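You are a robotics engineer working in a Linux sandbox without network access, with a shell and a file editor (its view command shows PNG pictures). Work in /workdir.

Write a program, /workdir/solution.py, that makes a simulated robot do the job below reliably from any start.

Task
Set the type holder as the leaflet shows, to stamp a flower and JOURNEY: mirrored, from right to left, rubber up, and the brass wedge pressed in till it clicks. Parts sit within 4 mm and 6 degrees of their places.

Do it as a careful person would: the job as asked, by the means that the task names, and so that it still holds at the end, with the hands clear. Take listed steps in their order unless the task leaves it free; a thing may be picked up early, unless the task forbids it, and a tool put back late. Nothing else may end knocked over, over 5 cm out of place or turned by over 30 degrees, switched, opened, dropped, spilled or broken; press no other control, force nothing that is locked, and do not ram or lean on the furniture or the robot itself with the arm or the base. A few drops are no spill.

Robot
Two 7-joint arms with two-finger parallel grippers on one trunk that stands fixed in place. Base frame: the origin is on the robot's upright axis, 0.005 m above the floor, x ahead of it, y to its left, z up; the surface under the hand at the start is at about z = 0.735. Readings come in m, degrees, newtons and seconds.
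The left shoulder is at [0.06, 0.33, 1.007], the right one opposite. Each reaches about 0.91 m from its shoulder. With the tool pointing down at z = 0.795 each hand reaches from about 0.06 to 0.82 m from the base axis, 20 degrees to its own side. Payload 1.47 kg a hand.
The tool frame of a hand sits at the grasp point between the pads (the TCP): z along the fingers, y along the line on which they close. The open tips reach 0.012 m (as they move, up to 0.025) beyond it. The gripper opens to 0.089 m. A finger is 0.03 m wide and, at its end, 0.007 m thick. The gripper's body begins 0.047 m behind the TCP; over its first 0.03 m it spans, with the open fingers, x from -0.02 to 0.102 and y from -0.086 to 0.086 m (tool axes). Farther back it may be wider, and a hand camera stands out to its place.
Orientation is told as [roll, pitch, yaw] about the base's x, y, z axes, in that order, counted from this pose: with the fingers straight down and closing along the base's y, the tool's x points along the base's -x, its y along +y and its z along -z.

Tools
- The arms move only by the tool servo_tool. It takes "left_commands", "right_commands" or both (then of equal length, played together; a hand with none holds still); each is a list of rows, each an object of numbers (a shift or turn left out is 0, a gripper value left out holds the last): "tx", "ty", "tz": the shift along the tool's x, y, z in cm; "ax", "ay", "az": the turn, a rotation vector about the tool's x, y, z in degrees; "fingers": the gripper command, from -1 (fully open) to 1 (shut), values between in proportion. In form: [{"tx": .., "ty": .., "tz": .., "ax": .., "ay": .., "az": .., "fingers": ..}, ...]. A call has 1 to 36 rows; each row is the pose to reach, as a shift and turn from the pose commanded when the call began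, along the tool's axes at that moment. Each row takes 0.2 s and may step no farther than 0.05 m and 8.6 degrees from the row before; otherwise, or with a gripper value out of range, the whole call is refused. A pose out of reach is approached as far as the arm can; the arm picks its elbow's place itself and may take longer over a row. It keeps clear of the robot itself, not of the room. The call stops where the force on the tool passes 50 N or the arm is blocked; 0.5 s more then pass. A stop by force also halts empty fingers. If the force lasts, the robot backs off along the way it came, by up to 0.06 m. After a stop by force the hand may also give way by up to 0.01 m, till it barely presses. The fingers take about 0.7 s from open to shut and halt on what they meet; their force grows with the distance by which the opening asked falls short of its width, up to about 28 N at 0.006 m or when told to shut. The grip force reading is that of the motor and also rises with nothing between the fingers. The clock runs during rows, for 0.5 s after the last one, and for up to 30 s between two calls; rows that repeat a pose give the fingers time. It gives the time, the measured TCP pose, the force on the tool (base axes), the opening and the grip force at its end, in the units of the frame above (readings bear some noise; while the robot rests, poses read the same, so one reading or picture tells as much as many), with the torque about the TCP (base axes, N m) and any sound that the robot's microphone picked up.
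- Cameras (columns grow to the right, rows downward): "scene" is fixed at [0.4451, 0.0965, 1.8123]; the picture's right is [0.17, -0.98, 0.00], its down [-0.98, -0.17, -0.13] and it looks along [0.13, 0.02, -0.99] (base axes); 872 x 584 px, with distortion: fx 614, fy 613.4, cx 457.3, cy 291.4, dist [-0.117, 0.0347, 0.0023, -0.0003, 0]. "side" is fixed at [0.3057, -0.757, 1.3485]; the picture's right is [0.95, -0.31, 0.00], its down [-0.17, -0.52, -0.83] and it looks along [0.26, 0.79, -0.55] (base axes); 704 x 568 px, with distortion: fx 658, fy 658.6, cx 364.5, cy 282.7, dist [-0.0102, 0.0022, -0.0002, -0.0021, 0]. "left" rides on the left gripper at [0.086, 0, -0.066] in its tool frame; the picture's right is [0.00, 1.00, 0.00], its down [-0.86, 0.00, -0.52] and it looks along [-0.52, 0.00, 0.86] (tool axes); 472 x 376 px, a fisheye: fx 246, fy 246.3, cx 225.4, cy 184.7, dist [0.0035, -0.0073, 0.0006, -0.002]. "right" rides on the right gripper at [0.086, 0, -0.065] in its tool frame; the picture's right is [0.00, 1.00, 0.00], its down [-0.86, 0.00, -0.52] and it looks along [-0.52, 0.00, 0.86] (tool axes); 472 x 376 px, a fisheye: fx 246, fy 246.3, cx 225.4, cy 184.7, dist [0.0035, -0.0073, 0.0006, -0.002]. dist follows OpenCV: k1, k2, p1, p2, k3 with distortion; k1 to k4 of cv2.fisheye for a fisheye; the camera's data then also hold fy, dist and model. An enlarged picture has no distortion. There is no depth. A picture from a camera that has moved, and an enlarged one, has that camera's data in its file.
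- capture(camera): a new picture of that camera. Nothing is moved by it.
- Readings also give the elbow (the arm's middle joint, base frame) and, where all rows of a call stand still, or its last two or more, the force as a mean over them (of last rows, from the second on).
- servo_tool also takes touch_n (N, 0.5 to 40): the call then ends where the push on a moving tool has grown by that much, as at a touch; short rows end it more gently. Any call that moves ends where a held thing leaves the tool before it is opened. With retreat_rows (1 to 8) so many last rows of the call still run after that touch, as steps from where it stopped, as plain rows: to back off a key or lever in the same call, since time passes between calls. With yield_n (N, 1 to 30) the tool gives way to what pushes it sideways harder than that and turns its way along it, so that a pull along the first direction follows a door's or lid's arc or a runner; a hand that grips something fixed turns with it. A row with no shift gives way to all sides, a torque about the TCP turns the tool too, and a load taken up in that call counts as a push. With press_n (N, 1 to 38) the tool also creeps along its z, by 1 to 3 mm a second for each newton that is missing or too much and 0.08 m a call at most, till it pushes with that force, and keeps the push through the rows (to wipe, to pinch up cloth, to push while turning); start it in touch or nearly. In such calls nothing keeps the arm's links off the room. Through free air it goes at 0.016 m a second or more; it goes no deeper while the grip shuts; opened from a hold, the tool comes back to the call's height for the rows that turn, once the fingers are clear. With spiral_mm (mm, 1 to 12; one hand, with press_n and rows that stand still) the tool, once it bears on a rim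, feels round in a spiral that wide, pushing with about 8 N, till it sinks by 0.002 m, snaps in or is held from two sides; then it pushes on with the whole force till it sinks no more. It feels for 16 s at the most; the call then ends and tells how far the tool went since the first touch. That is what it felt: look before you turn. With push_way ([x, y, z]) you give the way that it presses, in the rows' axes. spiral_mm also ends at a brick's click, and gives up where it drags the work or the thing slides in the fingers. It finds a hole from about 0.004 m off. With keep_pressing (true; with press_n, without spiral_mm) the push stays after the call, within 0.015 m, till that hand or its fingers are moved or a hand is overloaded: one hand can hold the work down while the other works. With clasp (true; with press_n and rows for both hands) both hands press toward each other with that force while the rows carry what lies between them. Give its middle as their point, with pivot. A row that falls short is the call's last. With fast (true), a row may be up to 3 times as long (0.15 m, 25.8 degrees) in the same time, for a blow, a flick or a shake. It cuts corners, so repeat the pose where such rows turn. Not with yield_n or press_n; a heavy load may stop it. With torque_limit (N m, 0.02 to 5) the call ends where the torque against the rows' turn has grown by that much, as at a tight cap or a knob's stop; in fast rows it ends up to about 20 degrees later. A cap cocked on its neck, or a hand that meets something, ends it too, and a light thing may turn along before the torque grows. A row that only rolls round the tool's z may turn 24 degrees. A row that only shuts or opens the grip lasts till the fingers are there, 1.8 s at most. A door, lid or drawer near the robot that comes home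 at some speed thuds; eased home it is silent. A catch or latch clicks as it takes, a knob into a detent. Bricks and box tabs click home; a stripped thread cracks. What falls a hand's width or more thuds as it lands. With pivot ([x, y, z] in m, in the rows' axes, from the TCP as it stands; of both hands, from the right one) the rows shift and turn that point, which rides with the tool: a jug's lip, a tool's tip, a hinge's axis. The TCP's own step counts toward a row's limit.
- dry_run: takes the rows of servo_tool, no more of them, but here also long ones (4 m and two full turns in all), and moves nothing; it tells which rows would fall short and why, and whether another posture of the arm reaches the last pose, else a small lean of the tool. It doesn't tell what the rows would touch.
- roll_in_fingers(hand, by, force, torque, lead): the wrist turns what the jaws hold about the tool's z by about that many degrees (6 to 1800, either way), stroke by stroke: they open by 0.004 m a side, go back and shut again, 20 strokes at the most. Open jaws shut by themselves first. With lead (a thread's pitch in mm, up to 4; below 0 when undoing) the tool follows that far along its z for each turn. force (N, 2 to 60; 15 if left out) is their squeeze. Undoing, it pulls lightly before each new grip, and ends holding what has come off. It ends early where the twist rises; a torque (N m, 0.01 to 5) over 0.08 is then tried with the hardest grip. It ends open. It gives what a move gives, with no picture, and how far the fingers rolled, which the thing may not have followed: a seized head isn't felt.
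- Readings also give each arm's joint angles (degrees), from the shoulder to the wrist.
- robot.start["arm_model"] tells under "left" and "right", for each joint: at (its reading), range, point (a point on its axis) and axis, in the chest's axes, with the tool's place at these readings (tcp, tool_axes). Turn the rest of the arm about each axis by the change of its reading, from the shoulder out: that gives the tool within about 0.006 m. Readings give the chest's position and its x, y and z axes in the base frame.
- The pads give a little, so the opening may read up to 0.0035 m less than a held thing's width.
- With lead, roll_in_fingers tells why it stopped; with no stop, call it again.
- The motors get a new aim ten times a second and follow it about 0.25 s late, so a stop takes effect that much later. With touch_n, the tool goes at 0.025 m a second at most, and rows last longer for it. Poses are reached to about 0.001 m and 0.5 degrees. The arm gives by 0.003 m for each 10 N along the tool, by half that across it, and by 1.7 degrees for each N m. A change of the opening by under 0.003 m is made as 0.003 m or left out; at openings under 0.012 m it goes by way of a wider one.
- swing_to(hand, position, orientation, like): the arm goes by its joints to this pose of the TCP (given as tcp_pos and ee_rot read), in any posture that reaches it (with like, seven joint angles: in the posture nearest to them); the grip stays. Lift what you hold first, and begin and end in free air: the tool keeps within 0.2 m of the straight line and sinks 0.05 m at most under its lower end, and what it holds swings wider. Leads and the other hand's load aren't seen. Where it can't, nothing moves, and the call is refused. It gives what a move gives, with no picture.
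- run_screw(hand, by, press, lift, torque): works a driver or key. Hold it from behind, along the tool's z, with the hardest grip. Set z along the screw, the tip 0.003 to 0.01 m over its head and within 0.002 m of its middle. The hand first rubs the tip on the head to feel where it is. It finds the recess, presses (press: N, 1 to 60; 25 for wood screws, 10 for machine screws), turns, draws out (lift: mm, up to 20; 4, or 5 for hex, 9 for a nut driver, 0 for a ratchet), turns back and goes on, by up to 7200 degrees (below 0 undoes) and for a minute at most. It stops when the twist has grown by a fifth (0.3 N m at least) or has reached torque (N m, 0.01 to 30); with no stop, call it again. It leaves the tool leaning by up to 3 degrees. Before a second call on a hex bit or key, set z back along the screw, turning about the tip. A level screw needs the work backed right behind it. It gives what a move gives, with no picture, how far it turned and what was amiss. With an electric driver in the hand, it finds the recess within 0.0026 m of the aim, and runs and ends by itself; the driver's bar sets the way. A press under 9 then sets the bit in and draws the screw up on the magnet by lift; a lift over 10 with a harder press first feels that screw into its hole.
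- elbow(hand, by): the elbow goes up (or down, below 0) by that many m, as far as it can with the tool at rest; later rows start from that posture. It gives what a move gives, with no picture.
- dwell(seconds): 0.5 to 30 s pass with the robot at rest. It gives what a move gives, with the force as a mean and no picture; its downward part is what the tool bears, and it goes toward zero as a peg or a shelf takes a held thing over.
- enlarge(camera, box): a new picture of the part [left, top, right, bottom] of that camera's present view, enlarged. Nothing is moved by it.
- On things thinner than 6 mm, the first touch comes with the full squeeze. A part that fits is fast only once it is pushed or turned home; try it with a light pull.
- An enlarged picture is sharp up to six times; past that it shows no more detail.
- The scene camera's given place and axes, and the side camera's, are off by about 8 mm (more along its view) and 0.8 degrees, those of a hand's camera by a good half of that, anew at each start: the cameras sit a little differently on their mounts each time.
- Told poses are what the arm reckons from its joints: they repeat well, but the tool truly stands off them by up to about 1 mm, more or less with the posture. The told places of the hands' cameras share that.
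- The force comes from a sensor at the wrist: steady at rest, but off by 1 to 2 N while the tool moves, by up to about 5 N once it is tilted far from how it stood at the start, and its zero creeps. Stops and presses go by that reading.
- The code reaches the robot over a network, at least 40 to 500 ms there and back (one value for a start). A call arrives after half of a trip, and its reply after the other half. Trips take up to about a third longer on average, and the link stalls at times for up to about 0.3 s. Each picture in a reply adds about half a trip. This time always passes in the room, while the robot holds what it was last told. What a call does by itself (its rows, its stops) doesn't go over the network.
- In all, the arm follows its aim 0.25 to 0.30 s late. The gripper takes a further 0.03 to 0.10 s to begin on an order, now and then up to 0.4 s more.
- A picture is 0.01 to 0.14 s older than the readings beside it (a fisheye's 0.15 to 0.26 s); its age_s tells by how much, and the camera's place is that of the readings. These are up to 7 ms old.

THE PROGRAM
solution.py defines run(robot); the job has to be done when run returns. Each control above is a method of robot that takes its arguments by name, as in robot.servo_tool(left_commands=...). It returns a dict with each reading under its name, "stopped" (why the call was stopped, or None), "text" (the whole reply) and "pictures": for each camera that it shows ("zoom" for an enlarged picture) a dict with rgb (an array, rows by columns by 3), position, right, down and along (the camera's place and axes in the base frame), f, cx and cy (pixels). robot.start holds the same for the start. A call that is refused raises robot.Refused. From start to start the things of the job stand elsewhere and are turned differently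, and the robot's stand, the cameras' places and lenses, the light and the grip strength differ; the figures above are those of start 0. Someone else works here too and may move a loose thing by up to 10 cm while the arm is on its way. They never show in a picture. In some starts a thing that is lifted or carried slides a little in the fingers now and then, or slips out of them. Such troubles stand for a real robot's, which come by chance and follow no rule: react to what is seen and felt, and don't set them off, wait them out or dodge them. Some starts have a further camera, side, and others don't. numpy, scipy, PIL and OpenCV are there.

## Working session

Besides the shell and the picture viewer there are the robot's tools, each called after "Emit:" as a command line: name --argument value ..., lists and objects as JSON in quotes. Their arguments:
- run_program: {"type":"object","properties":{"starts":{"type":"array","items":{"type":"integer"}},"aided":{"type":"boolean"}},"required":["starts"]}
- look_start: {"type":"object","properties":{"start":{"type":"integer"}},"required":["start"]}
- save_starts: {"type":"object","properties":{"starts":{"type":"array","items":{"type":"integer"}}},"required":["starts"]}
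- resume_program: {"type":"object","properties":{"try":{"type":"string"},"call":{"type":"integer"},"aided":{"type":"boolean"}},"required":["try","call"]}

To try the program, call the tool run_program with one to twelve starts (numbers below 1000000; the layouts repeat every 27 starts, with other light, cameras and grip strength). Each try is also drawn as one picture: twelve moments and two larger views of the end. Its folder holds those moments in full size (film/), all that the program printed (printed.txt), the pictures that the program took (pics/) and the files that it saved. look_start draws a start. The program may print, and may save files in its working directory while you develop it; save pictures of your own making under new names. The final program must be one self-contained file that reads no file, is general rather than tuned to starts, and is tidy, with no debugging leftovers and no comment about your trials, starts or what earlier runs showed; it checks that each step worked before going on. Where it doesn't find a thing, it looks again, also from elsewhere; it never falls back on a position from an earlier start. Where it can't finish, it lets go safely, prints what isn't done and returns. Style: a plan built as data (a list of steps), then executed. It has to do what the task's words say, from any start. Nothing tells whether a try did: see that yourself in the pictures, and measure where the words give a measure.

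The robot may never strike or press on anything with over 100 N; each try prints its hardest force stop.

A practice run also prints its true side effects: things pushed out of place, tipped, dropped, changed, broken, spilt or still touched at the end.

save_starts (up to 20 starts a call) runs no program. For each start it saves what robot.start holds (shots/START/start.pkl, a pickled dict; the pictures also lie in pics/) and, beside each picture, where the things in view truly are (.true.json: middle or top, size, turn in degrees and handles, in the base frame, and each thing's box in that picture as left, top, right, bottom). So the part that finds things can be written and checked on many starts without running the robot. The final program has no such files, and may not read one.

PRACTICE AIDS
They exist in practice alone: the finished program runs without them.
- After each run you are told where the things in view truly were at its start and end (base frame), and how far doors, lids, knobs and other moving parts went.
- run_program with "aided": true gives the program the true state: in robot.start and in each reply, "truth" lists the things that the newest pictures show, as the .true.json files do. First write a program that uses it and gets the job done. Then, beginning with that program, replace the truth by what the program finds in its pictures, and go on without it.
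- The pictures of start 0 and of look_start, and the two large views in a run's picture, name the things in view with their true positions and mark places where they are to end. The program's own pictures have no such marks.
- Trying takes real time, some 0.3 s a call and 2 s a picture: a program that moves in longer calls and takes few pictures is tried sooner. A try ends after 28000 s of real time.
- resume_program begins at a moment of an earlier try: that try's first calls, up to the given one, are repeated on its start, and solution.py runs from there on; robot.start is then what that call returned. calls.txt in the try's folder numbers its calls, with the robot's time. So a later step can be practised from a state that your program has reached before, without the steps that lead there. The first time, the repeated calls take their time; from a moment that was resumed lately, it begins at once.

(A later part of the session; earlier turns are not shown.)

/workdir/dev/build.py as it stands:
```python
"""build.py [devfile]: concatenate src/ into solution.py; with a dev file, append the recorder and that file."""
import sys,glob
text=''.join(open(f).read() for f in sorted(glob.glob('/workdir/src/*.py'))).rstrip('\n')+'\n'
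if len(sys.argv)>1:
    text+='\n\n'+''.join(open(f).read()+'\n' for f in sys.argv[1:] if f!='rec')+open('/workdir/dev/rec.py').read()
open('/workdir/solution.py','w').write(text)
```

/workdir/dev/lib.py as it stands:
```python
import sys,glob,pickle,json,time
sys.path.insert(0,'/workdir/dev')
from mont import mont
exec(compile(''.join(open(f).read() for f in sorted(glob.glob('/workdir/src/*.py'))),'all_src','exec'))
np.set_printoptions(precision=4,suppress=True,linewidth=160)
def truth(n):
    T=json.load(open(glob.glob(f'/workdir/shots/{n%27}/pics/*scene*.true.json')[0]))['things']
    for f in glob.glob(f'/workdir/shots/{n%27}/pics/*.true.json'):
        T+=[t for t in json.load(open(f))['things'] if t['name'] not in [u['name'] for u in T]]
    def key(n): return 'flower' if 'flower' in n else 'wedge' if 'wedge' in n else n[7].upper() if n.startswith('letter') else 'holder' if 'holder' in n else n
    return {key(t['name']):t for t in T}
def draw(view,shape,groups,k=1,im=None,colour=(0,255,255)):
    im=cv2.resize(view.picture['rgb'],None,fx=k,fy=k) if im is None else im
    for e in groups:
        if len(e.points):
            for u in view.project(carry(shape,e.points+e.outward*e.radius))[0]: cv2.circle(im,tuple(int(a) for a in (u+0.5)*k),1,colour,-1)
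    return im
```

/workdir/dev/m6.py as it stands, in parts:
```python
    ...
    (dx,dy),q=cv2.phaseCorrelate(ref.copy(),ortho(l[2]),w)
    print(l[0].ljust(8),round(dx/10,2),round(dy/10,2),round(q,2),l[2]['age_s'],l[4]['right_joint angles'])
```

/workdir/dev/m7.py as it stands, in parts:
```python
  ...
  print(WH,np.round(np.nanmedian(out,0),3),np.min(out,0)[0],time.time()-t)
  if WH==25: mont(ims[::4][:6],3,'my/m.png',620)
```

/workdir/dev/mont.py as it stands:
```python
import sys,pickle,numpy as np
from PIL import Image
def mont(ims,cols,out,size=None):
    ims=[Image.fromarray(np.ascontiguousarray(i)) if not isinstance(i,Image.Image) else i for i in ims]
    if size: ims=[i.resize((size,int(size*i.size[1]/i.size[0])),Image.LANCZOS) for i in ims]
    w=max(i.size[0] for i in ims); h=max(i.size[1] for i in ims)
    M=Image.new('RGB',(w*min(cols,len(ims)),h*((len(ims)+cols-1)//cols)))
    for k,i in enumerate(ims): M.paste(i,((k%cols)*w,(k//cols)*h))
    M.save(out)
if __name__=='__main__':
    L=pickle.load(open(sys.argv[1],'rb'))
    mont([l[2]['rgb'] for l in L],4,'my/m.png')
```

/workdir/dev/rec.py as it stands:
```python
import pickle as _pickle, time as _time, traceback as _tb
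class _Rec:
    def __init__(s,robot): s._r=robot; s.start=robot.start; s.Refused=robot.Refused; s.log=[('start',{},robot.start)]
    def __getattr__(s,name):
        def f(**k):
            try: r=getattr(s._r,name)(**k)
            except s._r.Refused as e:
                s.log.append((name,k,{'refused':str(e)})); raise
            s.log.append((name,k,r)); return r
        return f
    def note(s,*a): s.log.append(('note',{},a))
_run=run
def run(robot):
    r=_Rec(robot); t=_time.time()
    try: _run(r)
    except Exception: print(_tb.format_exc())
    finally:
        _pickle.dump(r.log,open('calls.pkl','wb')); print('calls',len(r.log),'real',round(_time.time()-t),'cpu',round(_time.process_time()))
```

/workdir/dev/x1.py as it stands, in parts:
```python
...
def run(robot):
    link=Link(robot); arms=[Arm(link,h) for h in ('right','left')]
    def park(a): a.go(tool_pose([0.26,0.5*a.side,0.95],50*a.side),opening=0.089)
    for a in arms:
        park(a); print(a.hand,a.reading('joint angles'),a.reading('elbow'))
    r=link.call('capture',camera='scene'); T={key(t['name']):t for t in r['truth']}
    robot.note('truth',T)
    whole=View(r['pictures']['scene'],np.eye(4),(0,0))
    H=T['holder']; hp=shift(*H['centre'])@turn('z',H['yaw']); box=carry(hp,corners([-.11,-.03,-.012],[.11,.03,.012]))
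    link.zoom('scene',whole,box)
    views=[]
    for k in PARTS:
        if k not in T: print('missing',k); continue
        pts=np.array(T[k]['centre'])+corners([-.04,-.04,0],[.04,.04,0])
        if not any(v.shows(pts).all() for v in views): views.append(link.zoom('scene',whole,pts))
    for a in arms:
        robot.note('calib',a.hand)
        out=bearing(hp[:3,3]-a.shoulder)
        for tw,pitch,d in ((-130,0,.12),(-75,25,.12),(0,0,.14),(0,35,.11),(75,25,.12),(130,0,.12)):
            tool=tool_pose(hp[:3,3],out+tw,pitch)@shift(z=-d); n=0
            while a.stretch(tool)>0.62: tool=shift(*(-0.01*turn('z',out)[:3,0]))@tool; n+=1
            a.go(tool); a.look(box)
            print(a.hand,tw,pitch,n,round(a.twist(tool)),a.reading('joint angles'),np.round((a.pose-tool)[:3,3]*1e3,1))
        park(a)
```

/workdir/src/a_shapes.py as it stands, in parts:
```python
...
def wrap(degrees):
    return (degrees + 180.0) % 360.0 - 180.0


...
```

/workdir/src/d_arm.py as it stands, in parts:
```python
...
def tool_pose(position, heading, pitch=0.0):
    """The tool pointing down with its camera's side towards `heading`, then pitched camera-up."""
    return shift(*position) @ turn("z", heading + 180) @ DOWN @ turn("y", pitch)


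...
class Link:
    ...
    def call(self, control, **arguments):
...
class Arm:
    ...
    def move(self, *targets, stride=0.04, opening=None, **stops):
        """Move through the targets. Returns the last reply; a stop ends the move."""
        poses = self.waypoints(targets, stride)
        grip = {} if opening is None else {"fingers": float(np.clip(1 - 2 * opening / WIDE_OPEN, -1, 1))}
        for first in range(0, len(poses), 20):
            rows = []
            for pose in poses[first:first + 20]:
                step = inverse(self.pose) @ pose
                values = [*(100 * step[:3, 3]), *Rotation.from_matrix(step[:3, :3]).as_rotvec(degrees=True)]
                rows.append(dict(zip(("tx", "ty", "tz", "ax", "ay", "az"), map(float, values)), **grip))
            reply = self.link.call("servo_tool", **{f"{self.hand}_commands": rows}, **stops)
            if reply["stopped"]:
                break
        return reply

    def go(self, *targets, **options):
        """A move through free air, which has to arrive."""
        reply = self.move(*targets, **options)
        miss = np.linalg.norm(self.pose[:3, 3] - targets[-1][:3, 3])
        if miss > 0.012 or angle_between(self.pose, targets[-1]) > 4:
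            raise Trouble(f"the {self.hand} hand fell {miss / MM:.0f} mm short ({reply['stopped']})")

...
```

View /workdir/runs/008_start1/film.png

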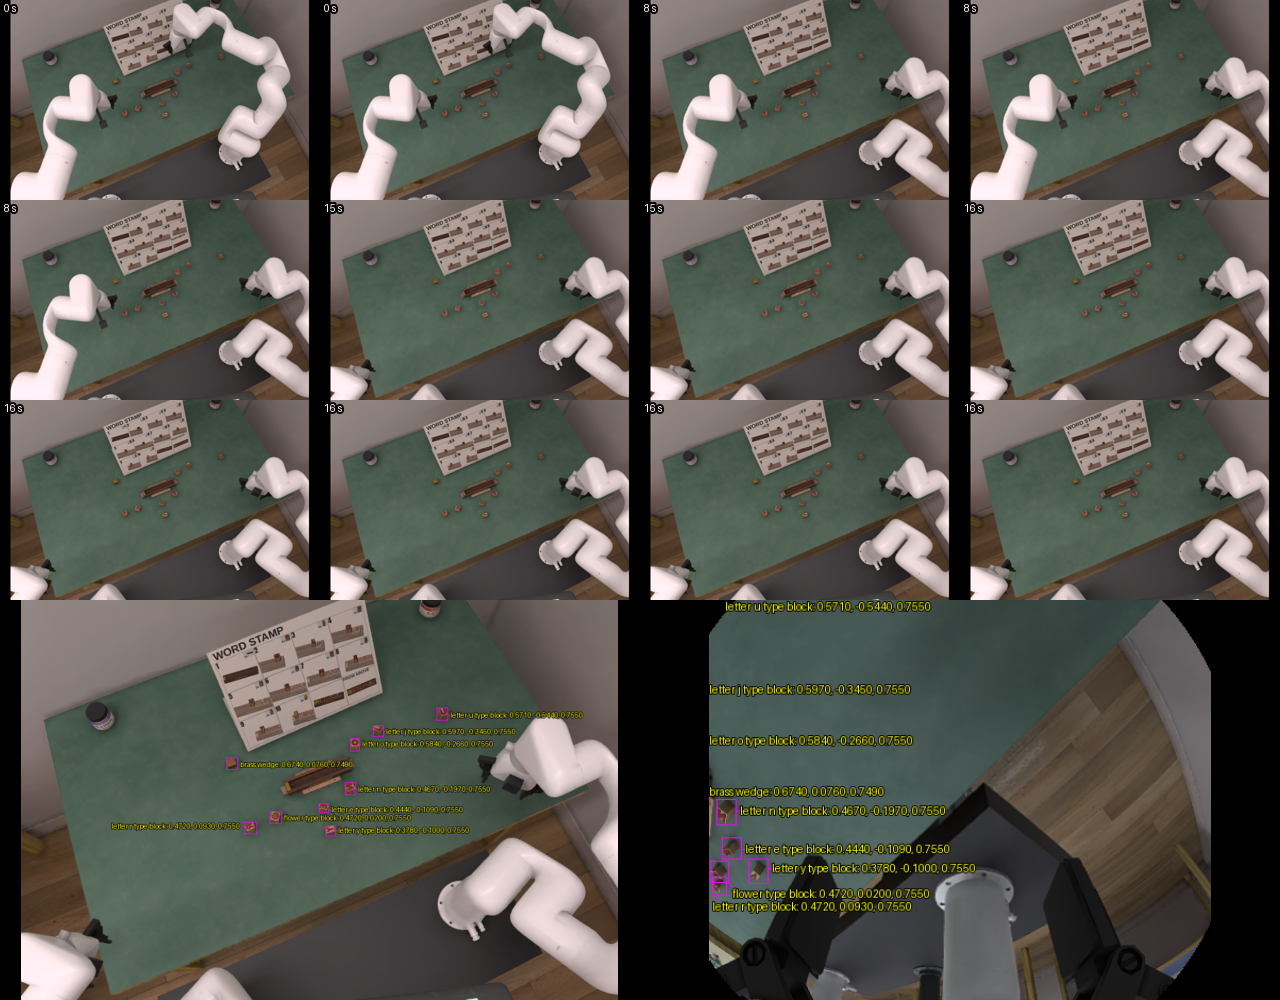

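```bash
cd /workdir && python3 - <<'E'
exec(open('/workdir/dev/lib.py').read())
ims=[]
for n in (1,5):
    L=pickle.load(open(f'runs/008_start{n}/calls.pkl','rb'))
    for name,k,r in L:
        if name=='servo_tool': print(r['text'][:400].replace('\n',' | '), r['right_joint angles'])
        if name=='capture': ims.append(r['pictures']['scene']['rgb']); print([t['name'] for t in r['truth']])
mont(ims,2,'my/m.png')
E
```

```text
time_s: 4.7 | left_tcp_pos: [0.431, 0.1691, 1.039] | left_ee_rot: [0.0, 0.1, 0.1] | left_force: [-0.1, -0.1, 0.2] | left_moment: [0.03, -0.01, 0.0] | left_finger_gap: 0.0887 | left_grasp_force: 0.1 | left_joint angles: [51.7, -16.1, -24.8, 120.0, -6.9, 74.9, -150.4] | left_elbow: [0.0551, 0.3721, 1.3021] | right_tcp_pos: [0.3788, -0.4213, 0.9636] | right_ee_rot: [0.1, 0.2, -148.5] | right_force: [0.0, 0.1, -0.3] | right_ [-147.7, 37.2, 138.7, 142.1, -25.2, 69.2, -24.9]
time_s: 7.7 | left_tcp_pos: [0.4308, 0.1691, 1.039] | left_ee_rot: [0.0, 0.1, 0.1] | left_force: [-0.3, 0.1, 0.1] | left_moment: [0.0, -0.03, 0.0] | left_finger_gap: 0.0887 | left_grasp_force: 0.0 | left_joint angles: [51.7, -16.1, -24.8, 120.0, -6.9, 74.8, -150.4] | left_elbow: [0.0551, 0.3721, 1.3021] | right_tcp_pos: [0.2602, -0.4997, 0.9503] | right_ee_rot: [-0.1, -0.1, 129.8] | right_force: [-0.2, -0.1, 0.0] | right [-159.1, 65.8, 133.7, 151.7, -41.2, 86.4, 51.1]
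time_s: 12.5 | left_tcp_pos: [0.3206, 0.3827, 0.9816] | left_ee_rot: [0.1, 0.1, 148.5] | left_force: [0.0, 0.1, 0.2] | left_moment: [0.0, 0.02, 0.0] | left_finger_gap: 0.0887 | left_grasp_force: 0.0 | left_joint angles: [4.3, -43.9, -12.7, 150.1, -9.0, 73.2, -33.8] | left_elbow: [-0.1051, 0.3539, 1.254] | right_tcp_pos: [0.2607, -0.4997, 0.9505] | right_ee_rot: [0.0, -0.1, 129.9] | right_force: [-0.1, 0.3, -0.1] | right_ [-159.0, 65.6, 133.7, 151.6, -41.2, 86.3, 51.0]
time_s: 15.4 | left_tcp_pos: [0.2601, 0.5001, 0.95] | left_ee_rot: [0.2, 0.0, -130.2] | left_force: [-0.1, 0.0, 0.0] | left_moment: [0.01, -0.01, 0.0] | left_finger_gap: 0.0887 | left_grasp_force: 0.0 | left_joint angles: [-25.7, -43.6, -12.9, 155.2, -9.4, 67.9, 18.3] | left_elbow: [-0.0938, 0.269, 1.2542] | right_tcp_pos: [0.2609, -0.4998, 0.9501] | right_ee_rot: [-0.1, -0.1, 129.9] | right_force: [0.4, 0.2, -0.2] | rig [-159.0, 65.7, 133.7, 151.7, -41.2, 86.3, 51.0]
['flower type block', 'letter j type block', 'letter o type block', 'letter u type block', 'letter r type block', 'letter n type block', 'letter e type block', 'letter y type block', 'brass wedge']
time_s: 4.4 | left_tcp_pos: [0.4179, 0.1996, 1.0801] | left_ee_rot: [0.3, 0.0, -0.1] | left_force: [-0.2, -0.4, 0.0] | left_moment: [0.06, -0.03, 0.0] | left_finger_gap: 0.0887 | left_grasp_force: 0.2 | left_joint angles: [72.0, -26.6, -40.5, 116.7, -17.2, 84.5, -143.8] | left_elbow: [0.0629, 0.4309, 1.287] | right_tcp_pos: [0.2599, -0.5002, 0.9502] | right_ee_rot: [-0.2, 0.1, 130.3] | right_force: [-0.1, 0.0, 0.3] | rig [-18.0, -45.3, -19.5, 155.0, -14.5, 69.0, 22.9]
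time_s: 9.1 | left_tcp_pos: [0.3153, 0.3933, 0.9961] | left_ee_rot: [0.3, 0.0, 148.6] | left_force: [-0.1, -0.3, 0.2] | left_moment: [0.06, -0.01, 0.0] | left_finger_gap: 0.0887 | left_grasp_force: 0.1 | left_joint angles: [16.3, -47.7, -22.9, 147.6, -16.8, 78.4, -27.5] | left_elbow: [-0.1109, 0.401, 1.2399] | right_tcp_pos: [0.2599, -0.5004, 0.9501] | right_ee_rot: [-0.2, 0.0, 130.2] | right_force: [0.0, -0.2, 0.2] | ri [-18.0, -45.2, -19.5, 155.0, -14.5, 69.0, 23.0]
time_s: 11.9 | left_tcp_pos: [0.2612, 0.5001, 0.9497] | left_ee_rot: [0.1, 0.2, -130.2] | left_force: [-0.3, -0.2, -0.1] | left_moment: [0.03, -0.06, 0.01] | left_finger_gap: 0.0887 | left_grasp_force: 0.0 | left_joint angles: [-14.8, -45.8, -22.0, 154.9, -16.6, 69.3, 25.2] | left_elbow: [-0.1149, 0.304, 1.2459] | right_tcp_pos: [0.2599, -0.5004, 0.9501] | right_ee_rot: [-0.2, 0.1, 130.2] | right_force: [0.1, -0.2, 0.1 [-18.0, -45.2, -19.5, 155.0, -14.5, 69.0, 23.0]
['flower type block', 'letter j type block', 'letter o type block', 'letter u type block', 'letter r type block', 'letter n type block', 'letter e type block', 'letter y type block', 'brass wedge']
```

View /workdir/my/m.png

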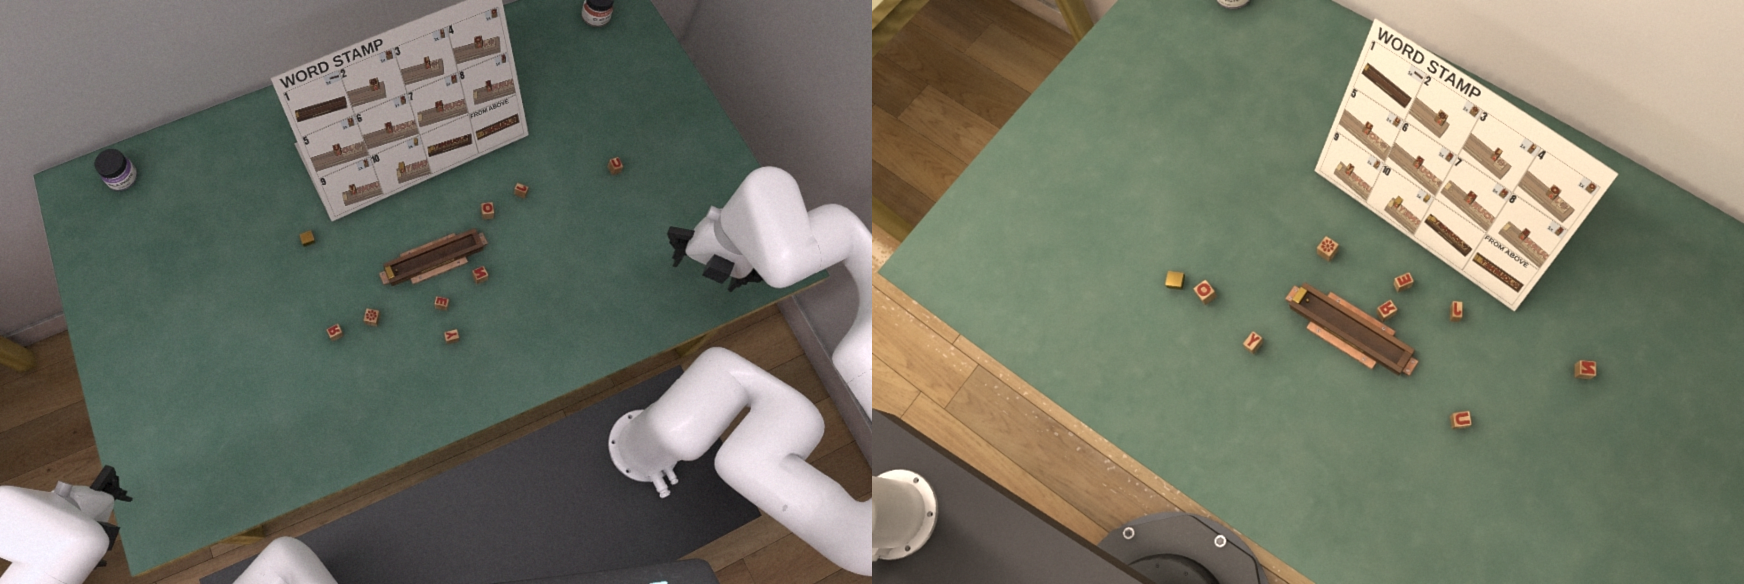

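```bash
cd /workdir && python3 - <<'E'
import re,json
exec(open('/workdir/dev/lib.py').read())
H={}
for n in range(20):
    T=truth(n)
    H[n]=(T['holder']['centre'],T['holder']['yaw']) if 'holder' in T else None
print(H)
s=open('dev/x1.py').read()
s=s.replace("def park(a): a.go(tool_pose([0.26,0.5*a.side,0.95],50*a.side),opening=0.089)",
"""def park(a):
        p=tool_pose([0.26,0.5*a.side,0.95],40*a.side)
        link.call('swing_to',hand=a.hand,position=list(map(float,p[:3,3])),orientation=[0.,0.,float(wrap(40*a.side+180))],like=[-40,-45,0,155,0,70,0])""")
s=s.replace("H=T['holder'];","c,y=min(HS.values(),key=lambda h:np.linalg.norm(np.array(h[2])-T['flower']['centre']))[:2]; H=dict(centre=c,yaw=y); print(H);")
s="HS="+repr({n:(*H[n],truth(n)['flower']['centre'] if 'flower' in truth(n) else [0,0,0]) for n in H if H[n]})+"\n"+s
open('dev/x1.py','w').write(s)
E
python3 dev/build.py dev/x1.py
```

```text
{0: ([0.595, 0.024, 0.746], -89.0), 1: ([0.537, -0.132, 0.753], -91.0), 2: ([0.623, -0.018, 0.756], -87.0), 3: ([0.571, -0.11, 0.76], -92.0), 4: ([0.58, -0.145, 0.754], -86.0), 5: None, 6: ([0.602, -0.111, 0.746], -95.0), 7: ([0.578, -0.132, 0.744], -93.0), 8: ([0.593, -0.115, 0.76], -96.0), 9: ([0.579, -0.103, 0.758], -90.0), 10: ([0.574, -0.097, 0.754], -91.0), 11: ([0.558, -0.02, 0.743], -85.0), 12: ([0.57, 0.002, 0.743], -90.0), 13: ([0.596, -0.086, 0.747], -84.0), 14: ([0.618, -0.151, 0.748], -91.0), 15: ([0.645, -0.078, 0.746], -84.0), 16: ([0.621, -0.113, 0.754], -84.0), 17: ([0.557, -0.029, 0.756], -90.0), 18: ([0.59, -0.096, 0.751], -85.0), 19: ([0.563, -0.099, 0.754], -96.0)}
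```

Emit:
run_program --starts '[1,5]' --aided true

```text
start 1: the program ran to its end; ended at 73 s after 49 calls; force stops 0; side effects: none; picture: runs/009_start1/film.png
truly, at the start (base frame, m): flower type block middle [0.472, 0.02, 0.755], turned -125.0 degrees; letter j type block middle [0.597, -0.345, 0.755], turned -49.0 degrees; letter o type block middle [0.584, -0.266, 0.755], turned -107.0 degrees; letter u type block middle [0.571, -0.544, 0.755], turned -94.0 degrees; letter r type block middle [0.472, 0.093, 0.755], turned 4.0 degrees; letter n type block middle [0.467, -0.197, 0.755], turned 1.0 degrees; letter e type block middle [0.444, -0.109, 0.755], turned -37.0 degrees; letter y type block middle [0.378, -0.1, 0.755], turned -10.0 degrees; brass wedge middle [0.674, 0.076, 0.749], turned 177.0 degrees; leaflet middle [0.801, -0.194, 0.88], turned -87.0 degrees; type holder middle [0.537, -0.132, 0.753], turned -91.0 degrees
truly, at the end (base frame, m): flower type block middle [0.472, 0.02, 0.755], turned -125.0 degrees; letter j type block middle [0.597, -0.345, 0.755], turned -49.0 degrees; letter o type block middle [0.584, -0.266, 0.755], turned -107.0 degrees; letter u type block middle [0.571, -0.544, 0.755], turned -94.0 degrees; letter r type block middle [0.472, 0.093, 0.755], turned 4.0 degrees; letter n type block middle [0.467, -0.197, 0.755], turned 1.0 degrees; letter e type block middle [0.444, -0.109, 0.755], turned -37.0 degrees; letter y type block middle [0.378, -0.1, 0.755], turned -10.0 degrees; brass wedge middle [0.674, 0.076, 0.749], turned 177.0 degrees
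right [-37.5 -42.7  -2.7 155.4  -1.7  67.1   1.2] [-0.0689 -0.235   1.258 ]
left [-37.2 -42.5  -3.  155.3  -1.9  67.2   1.3] [-0.0691  0.2361  1.2582]
{'centre': [0.537, -0.132, 0.753], 'yaw': -91.0}
right -130 0 0 -130 [-20.3  21.5  46.5 113.7 -19.6  53.  143.6] [ 0.  -0.7 -2.5]
right -75 25 0 -92 [ -8.2  22.6  49.7 116.2 -49.2  61.3 121.9] [0.6 0.4 1.1]
right 0 0 0 0 [-38.2  31.9  69.8 111.  -34.3  61.8  23.7] [ 0.1 -0.5 -0.1]
right 0 35 0 0 [ -70.4   26.    82.9  145.4 -107.    15.8   84. ] [ 0.3  1.  -0.7]
right 75 25 0 92 [-63.4  66.3  86.3 116.9 -49.3  60.6 -55. ] [-0.2 -0.2  0. ]
right 130 0 0 130 [-44.2  58.9  87.2 109.6 -60.9  77.5 -90.9] [0.  0.  0.7]
left -130 0 0 -130 [  27.9   47.1   26.6   67.8  -20.3   69.6 -120.1] [-0.6 -0.2  0.9]
left -75 25 0 -88 [ 12.3  44.2  28.4  79.7   6.7  58.2 -89.6] [0.2 0.1 0.2]
left 0 0 0 0 [41.9 43.   3.5 67.4 -2.6 69.3  1.5] [-0.7  0.1  0. ]
left 0 35 0 0 [ 43.5  21.9  -0.4 127.6  -5.6  -4.    4.8] [ 0.5  0.3 -0.1]
left 75 25 0 88 [ 87.1  50.2 -45.9  80.   10.3  58.1  79.9] [0.1 0.  0.5]
left 130 0 0 130 [ 69.7  52.5 -44.4  66.9  35.3  73.6 113.7] [-0.4  0.2 -0.6]
calls 53 real 42 cpu 1

start 5: the program ran to its end; ended at 68 s after 49 calls; force stops 0; side effects: none; picture: runs/009_start5/film.png
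truly, at the start (base frame, m): flower type block middle [0.719, -0.021, 0.748], turned 83.0 degrees; letter j type block middle [0.724, -0.242, 0.748], turned -65.0 degrees; letter o type block middle [0.566, 0.109, 0.748], turned 158.0 degrees; letter u type block middle [0.578, -0.319, 0.748], turned -145.0 degrees; letter r type block middle [0.674, -0.148, 0.748], turned 61.0 degrees; letter n type block middle [0.736, -0.453, 0.748], turned 23.0 degrees; letter e type block middle [0.727, -0.15, 0.748], turned -127.0 degrees; letter y type block middle [0.533, 0.004, 0.748], turned -98.0 degrees; brass wedge middle [0.562, 0.162, 0.741], turned -158.0 degrees
truly, at the end (base frame, m): flower type block middle [0.719, -0.021, 0.748], turned 83.0 degrees; letter j type block middle [0.724, -0.242, 0.748], turned -65.0 degrees; letter o type block middle [0.566, 0.109, 0.748], turned 158.0 degrees; letter u type block middle [0.578, -0.319, 0.748], turned -145.0 degrees; letter r type block middle [0.674, -0.148, 0.748], turned 61.0 degrees; letter n type block middle [0.736, -0.453, 0.748], turned 23.0 degrees; letter e type block middle [0.727, -0.15, 0.748], turned -127.0 degrees; letter y type block middle [0.533, 0.004, 0.748], turned -98.0 degrees; brass wedge middle [0.562, 0.162, 0.741], turned -158.0 degrees
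right [-37.5 -42.7  -2.4 155.5  -1.8  67.    1.5] [-0.0682 -0.234   1.2579]
left [-37.5 -42.6  -2.7 155.5  -1.7  67.1   1.3] [-0.0679  0.235   1.2579]
{'centre': [0.557, -0.029, 0.756], 'yaw': -90.0}
right -130 0 0 -130 [ -5.1  33.7  44.6  96.5 -26.6  60.8 146.5] [-0.5 -1.   0.9]
right -75 25 0 -90 [  7.3  33.8  45.6 100.7 -53.6  67.7 119.5] [ 0.   0.2 -0.1]
right 0 0 0 0 [-17.   43.8  64.7  93.1 -41.4  70.5  25.1] [0.  0.4 0. ]
right 0 35 0 0 [-31.6  21.3  55.  133.3 -97.2   8.9  79.3] [-0.4  1.2 -0.2]
right 75 25 0 90 [-41.4  66.3  81.1 101.2 -46.1  63.  -58.3] [-0.2 -0.1 -0.7]
right 130 0 0 130 [-22.4  59.6  79.6  93.1 -60.1  79.5 -96.1] [ 0.2 -0.1  0.1]
left -130 0 0 -130 [  18.7   34.1   22.    87.2  -13.7   61.3 -121.7] [0.1 1.4 1.2]
left -75 25 0 -90 [  5.1  32.8  22.3  95.1  16.2  54.  -96.8] [ 1.   0.  -0.5]
left 0 0 0 0 [35.1 31.1  1.  86.2 -0.3 62.6  0.2] [-0.3 -0.2  0.6]
left 0 35 0 0 [ 36.7  14.6  -1.2 139.   -1.7  -8.5   1.6] [-0.  -0.1  0.1]
left 75 25 0 90 [ 95.3  49.8 -61.4  95.4  21.2  54.6  73.2] [0.1 0.3 0. ]
left 130 0 0 130 [ 76.7  49.  -59.5  84.5  43.1  71.5 106.2] [-0.1 -0.5  0. ]
calls 53 real 40 cpu 1
```

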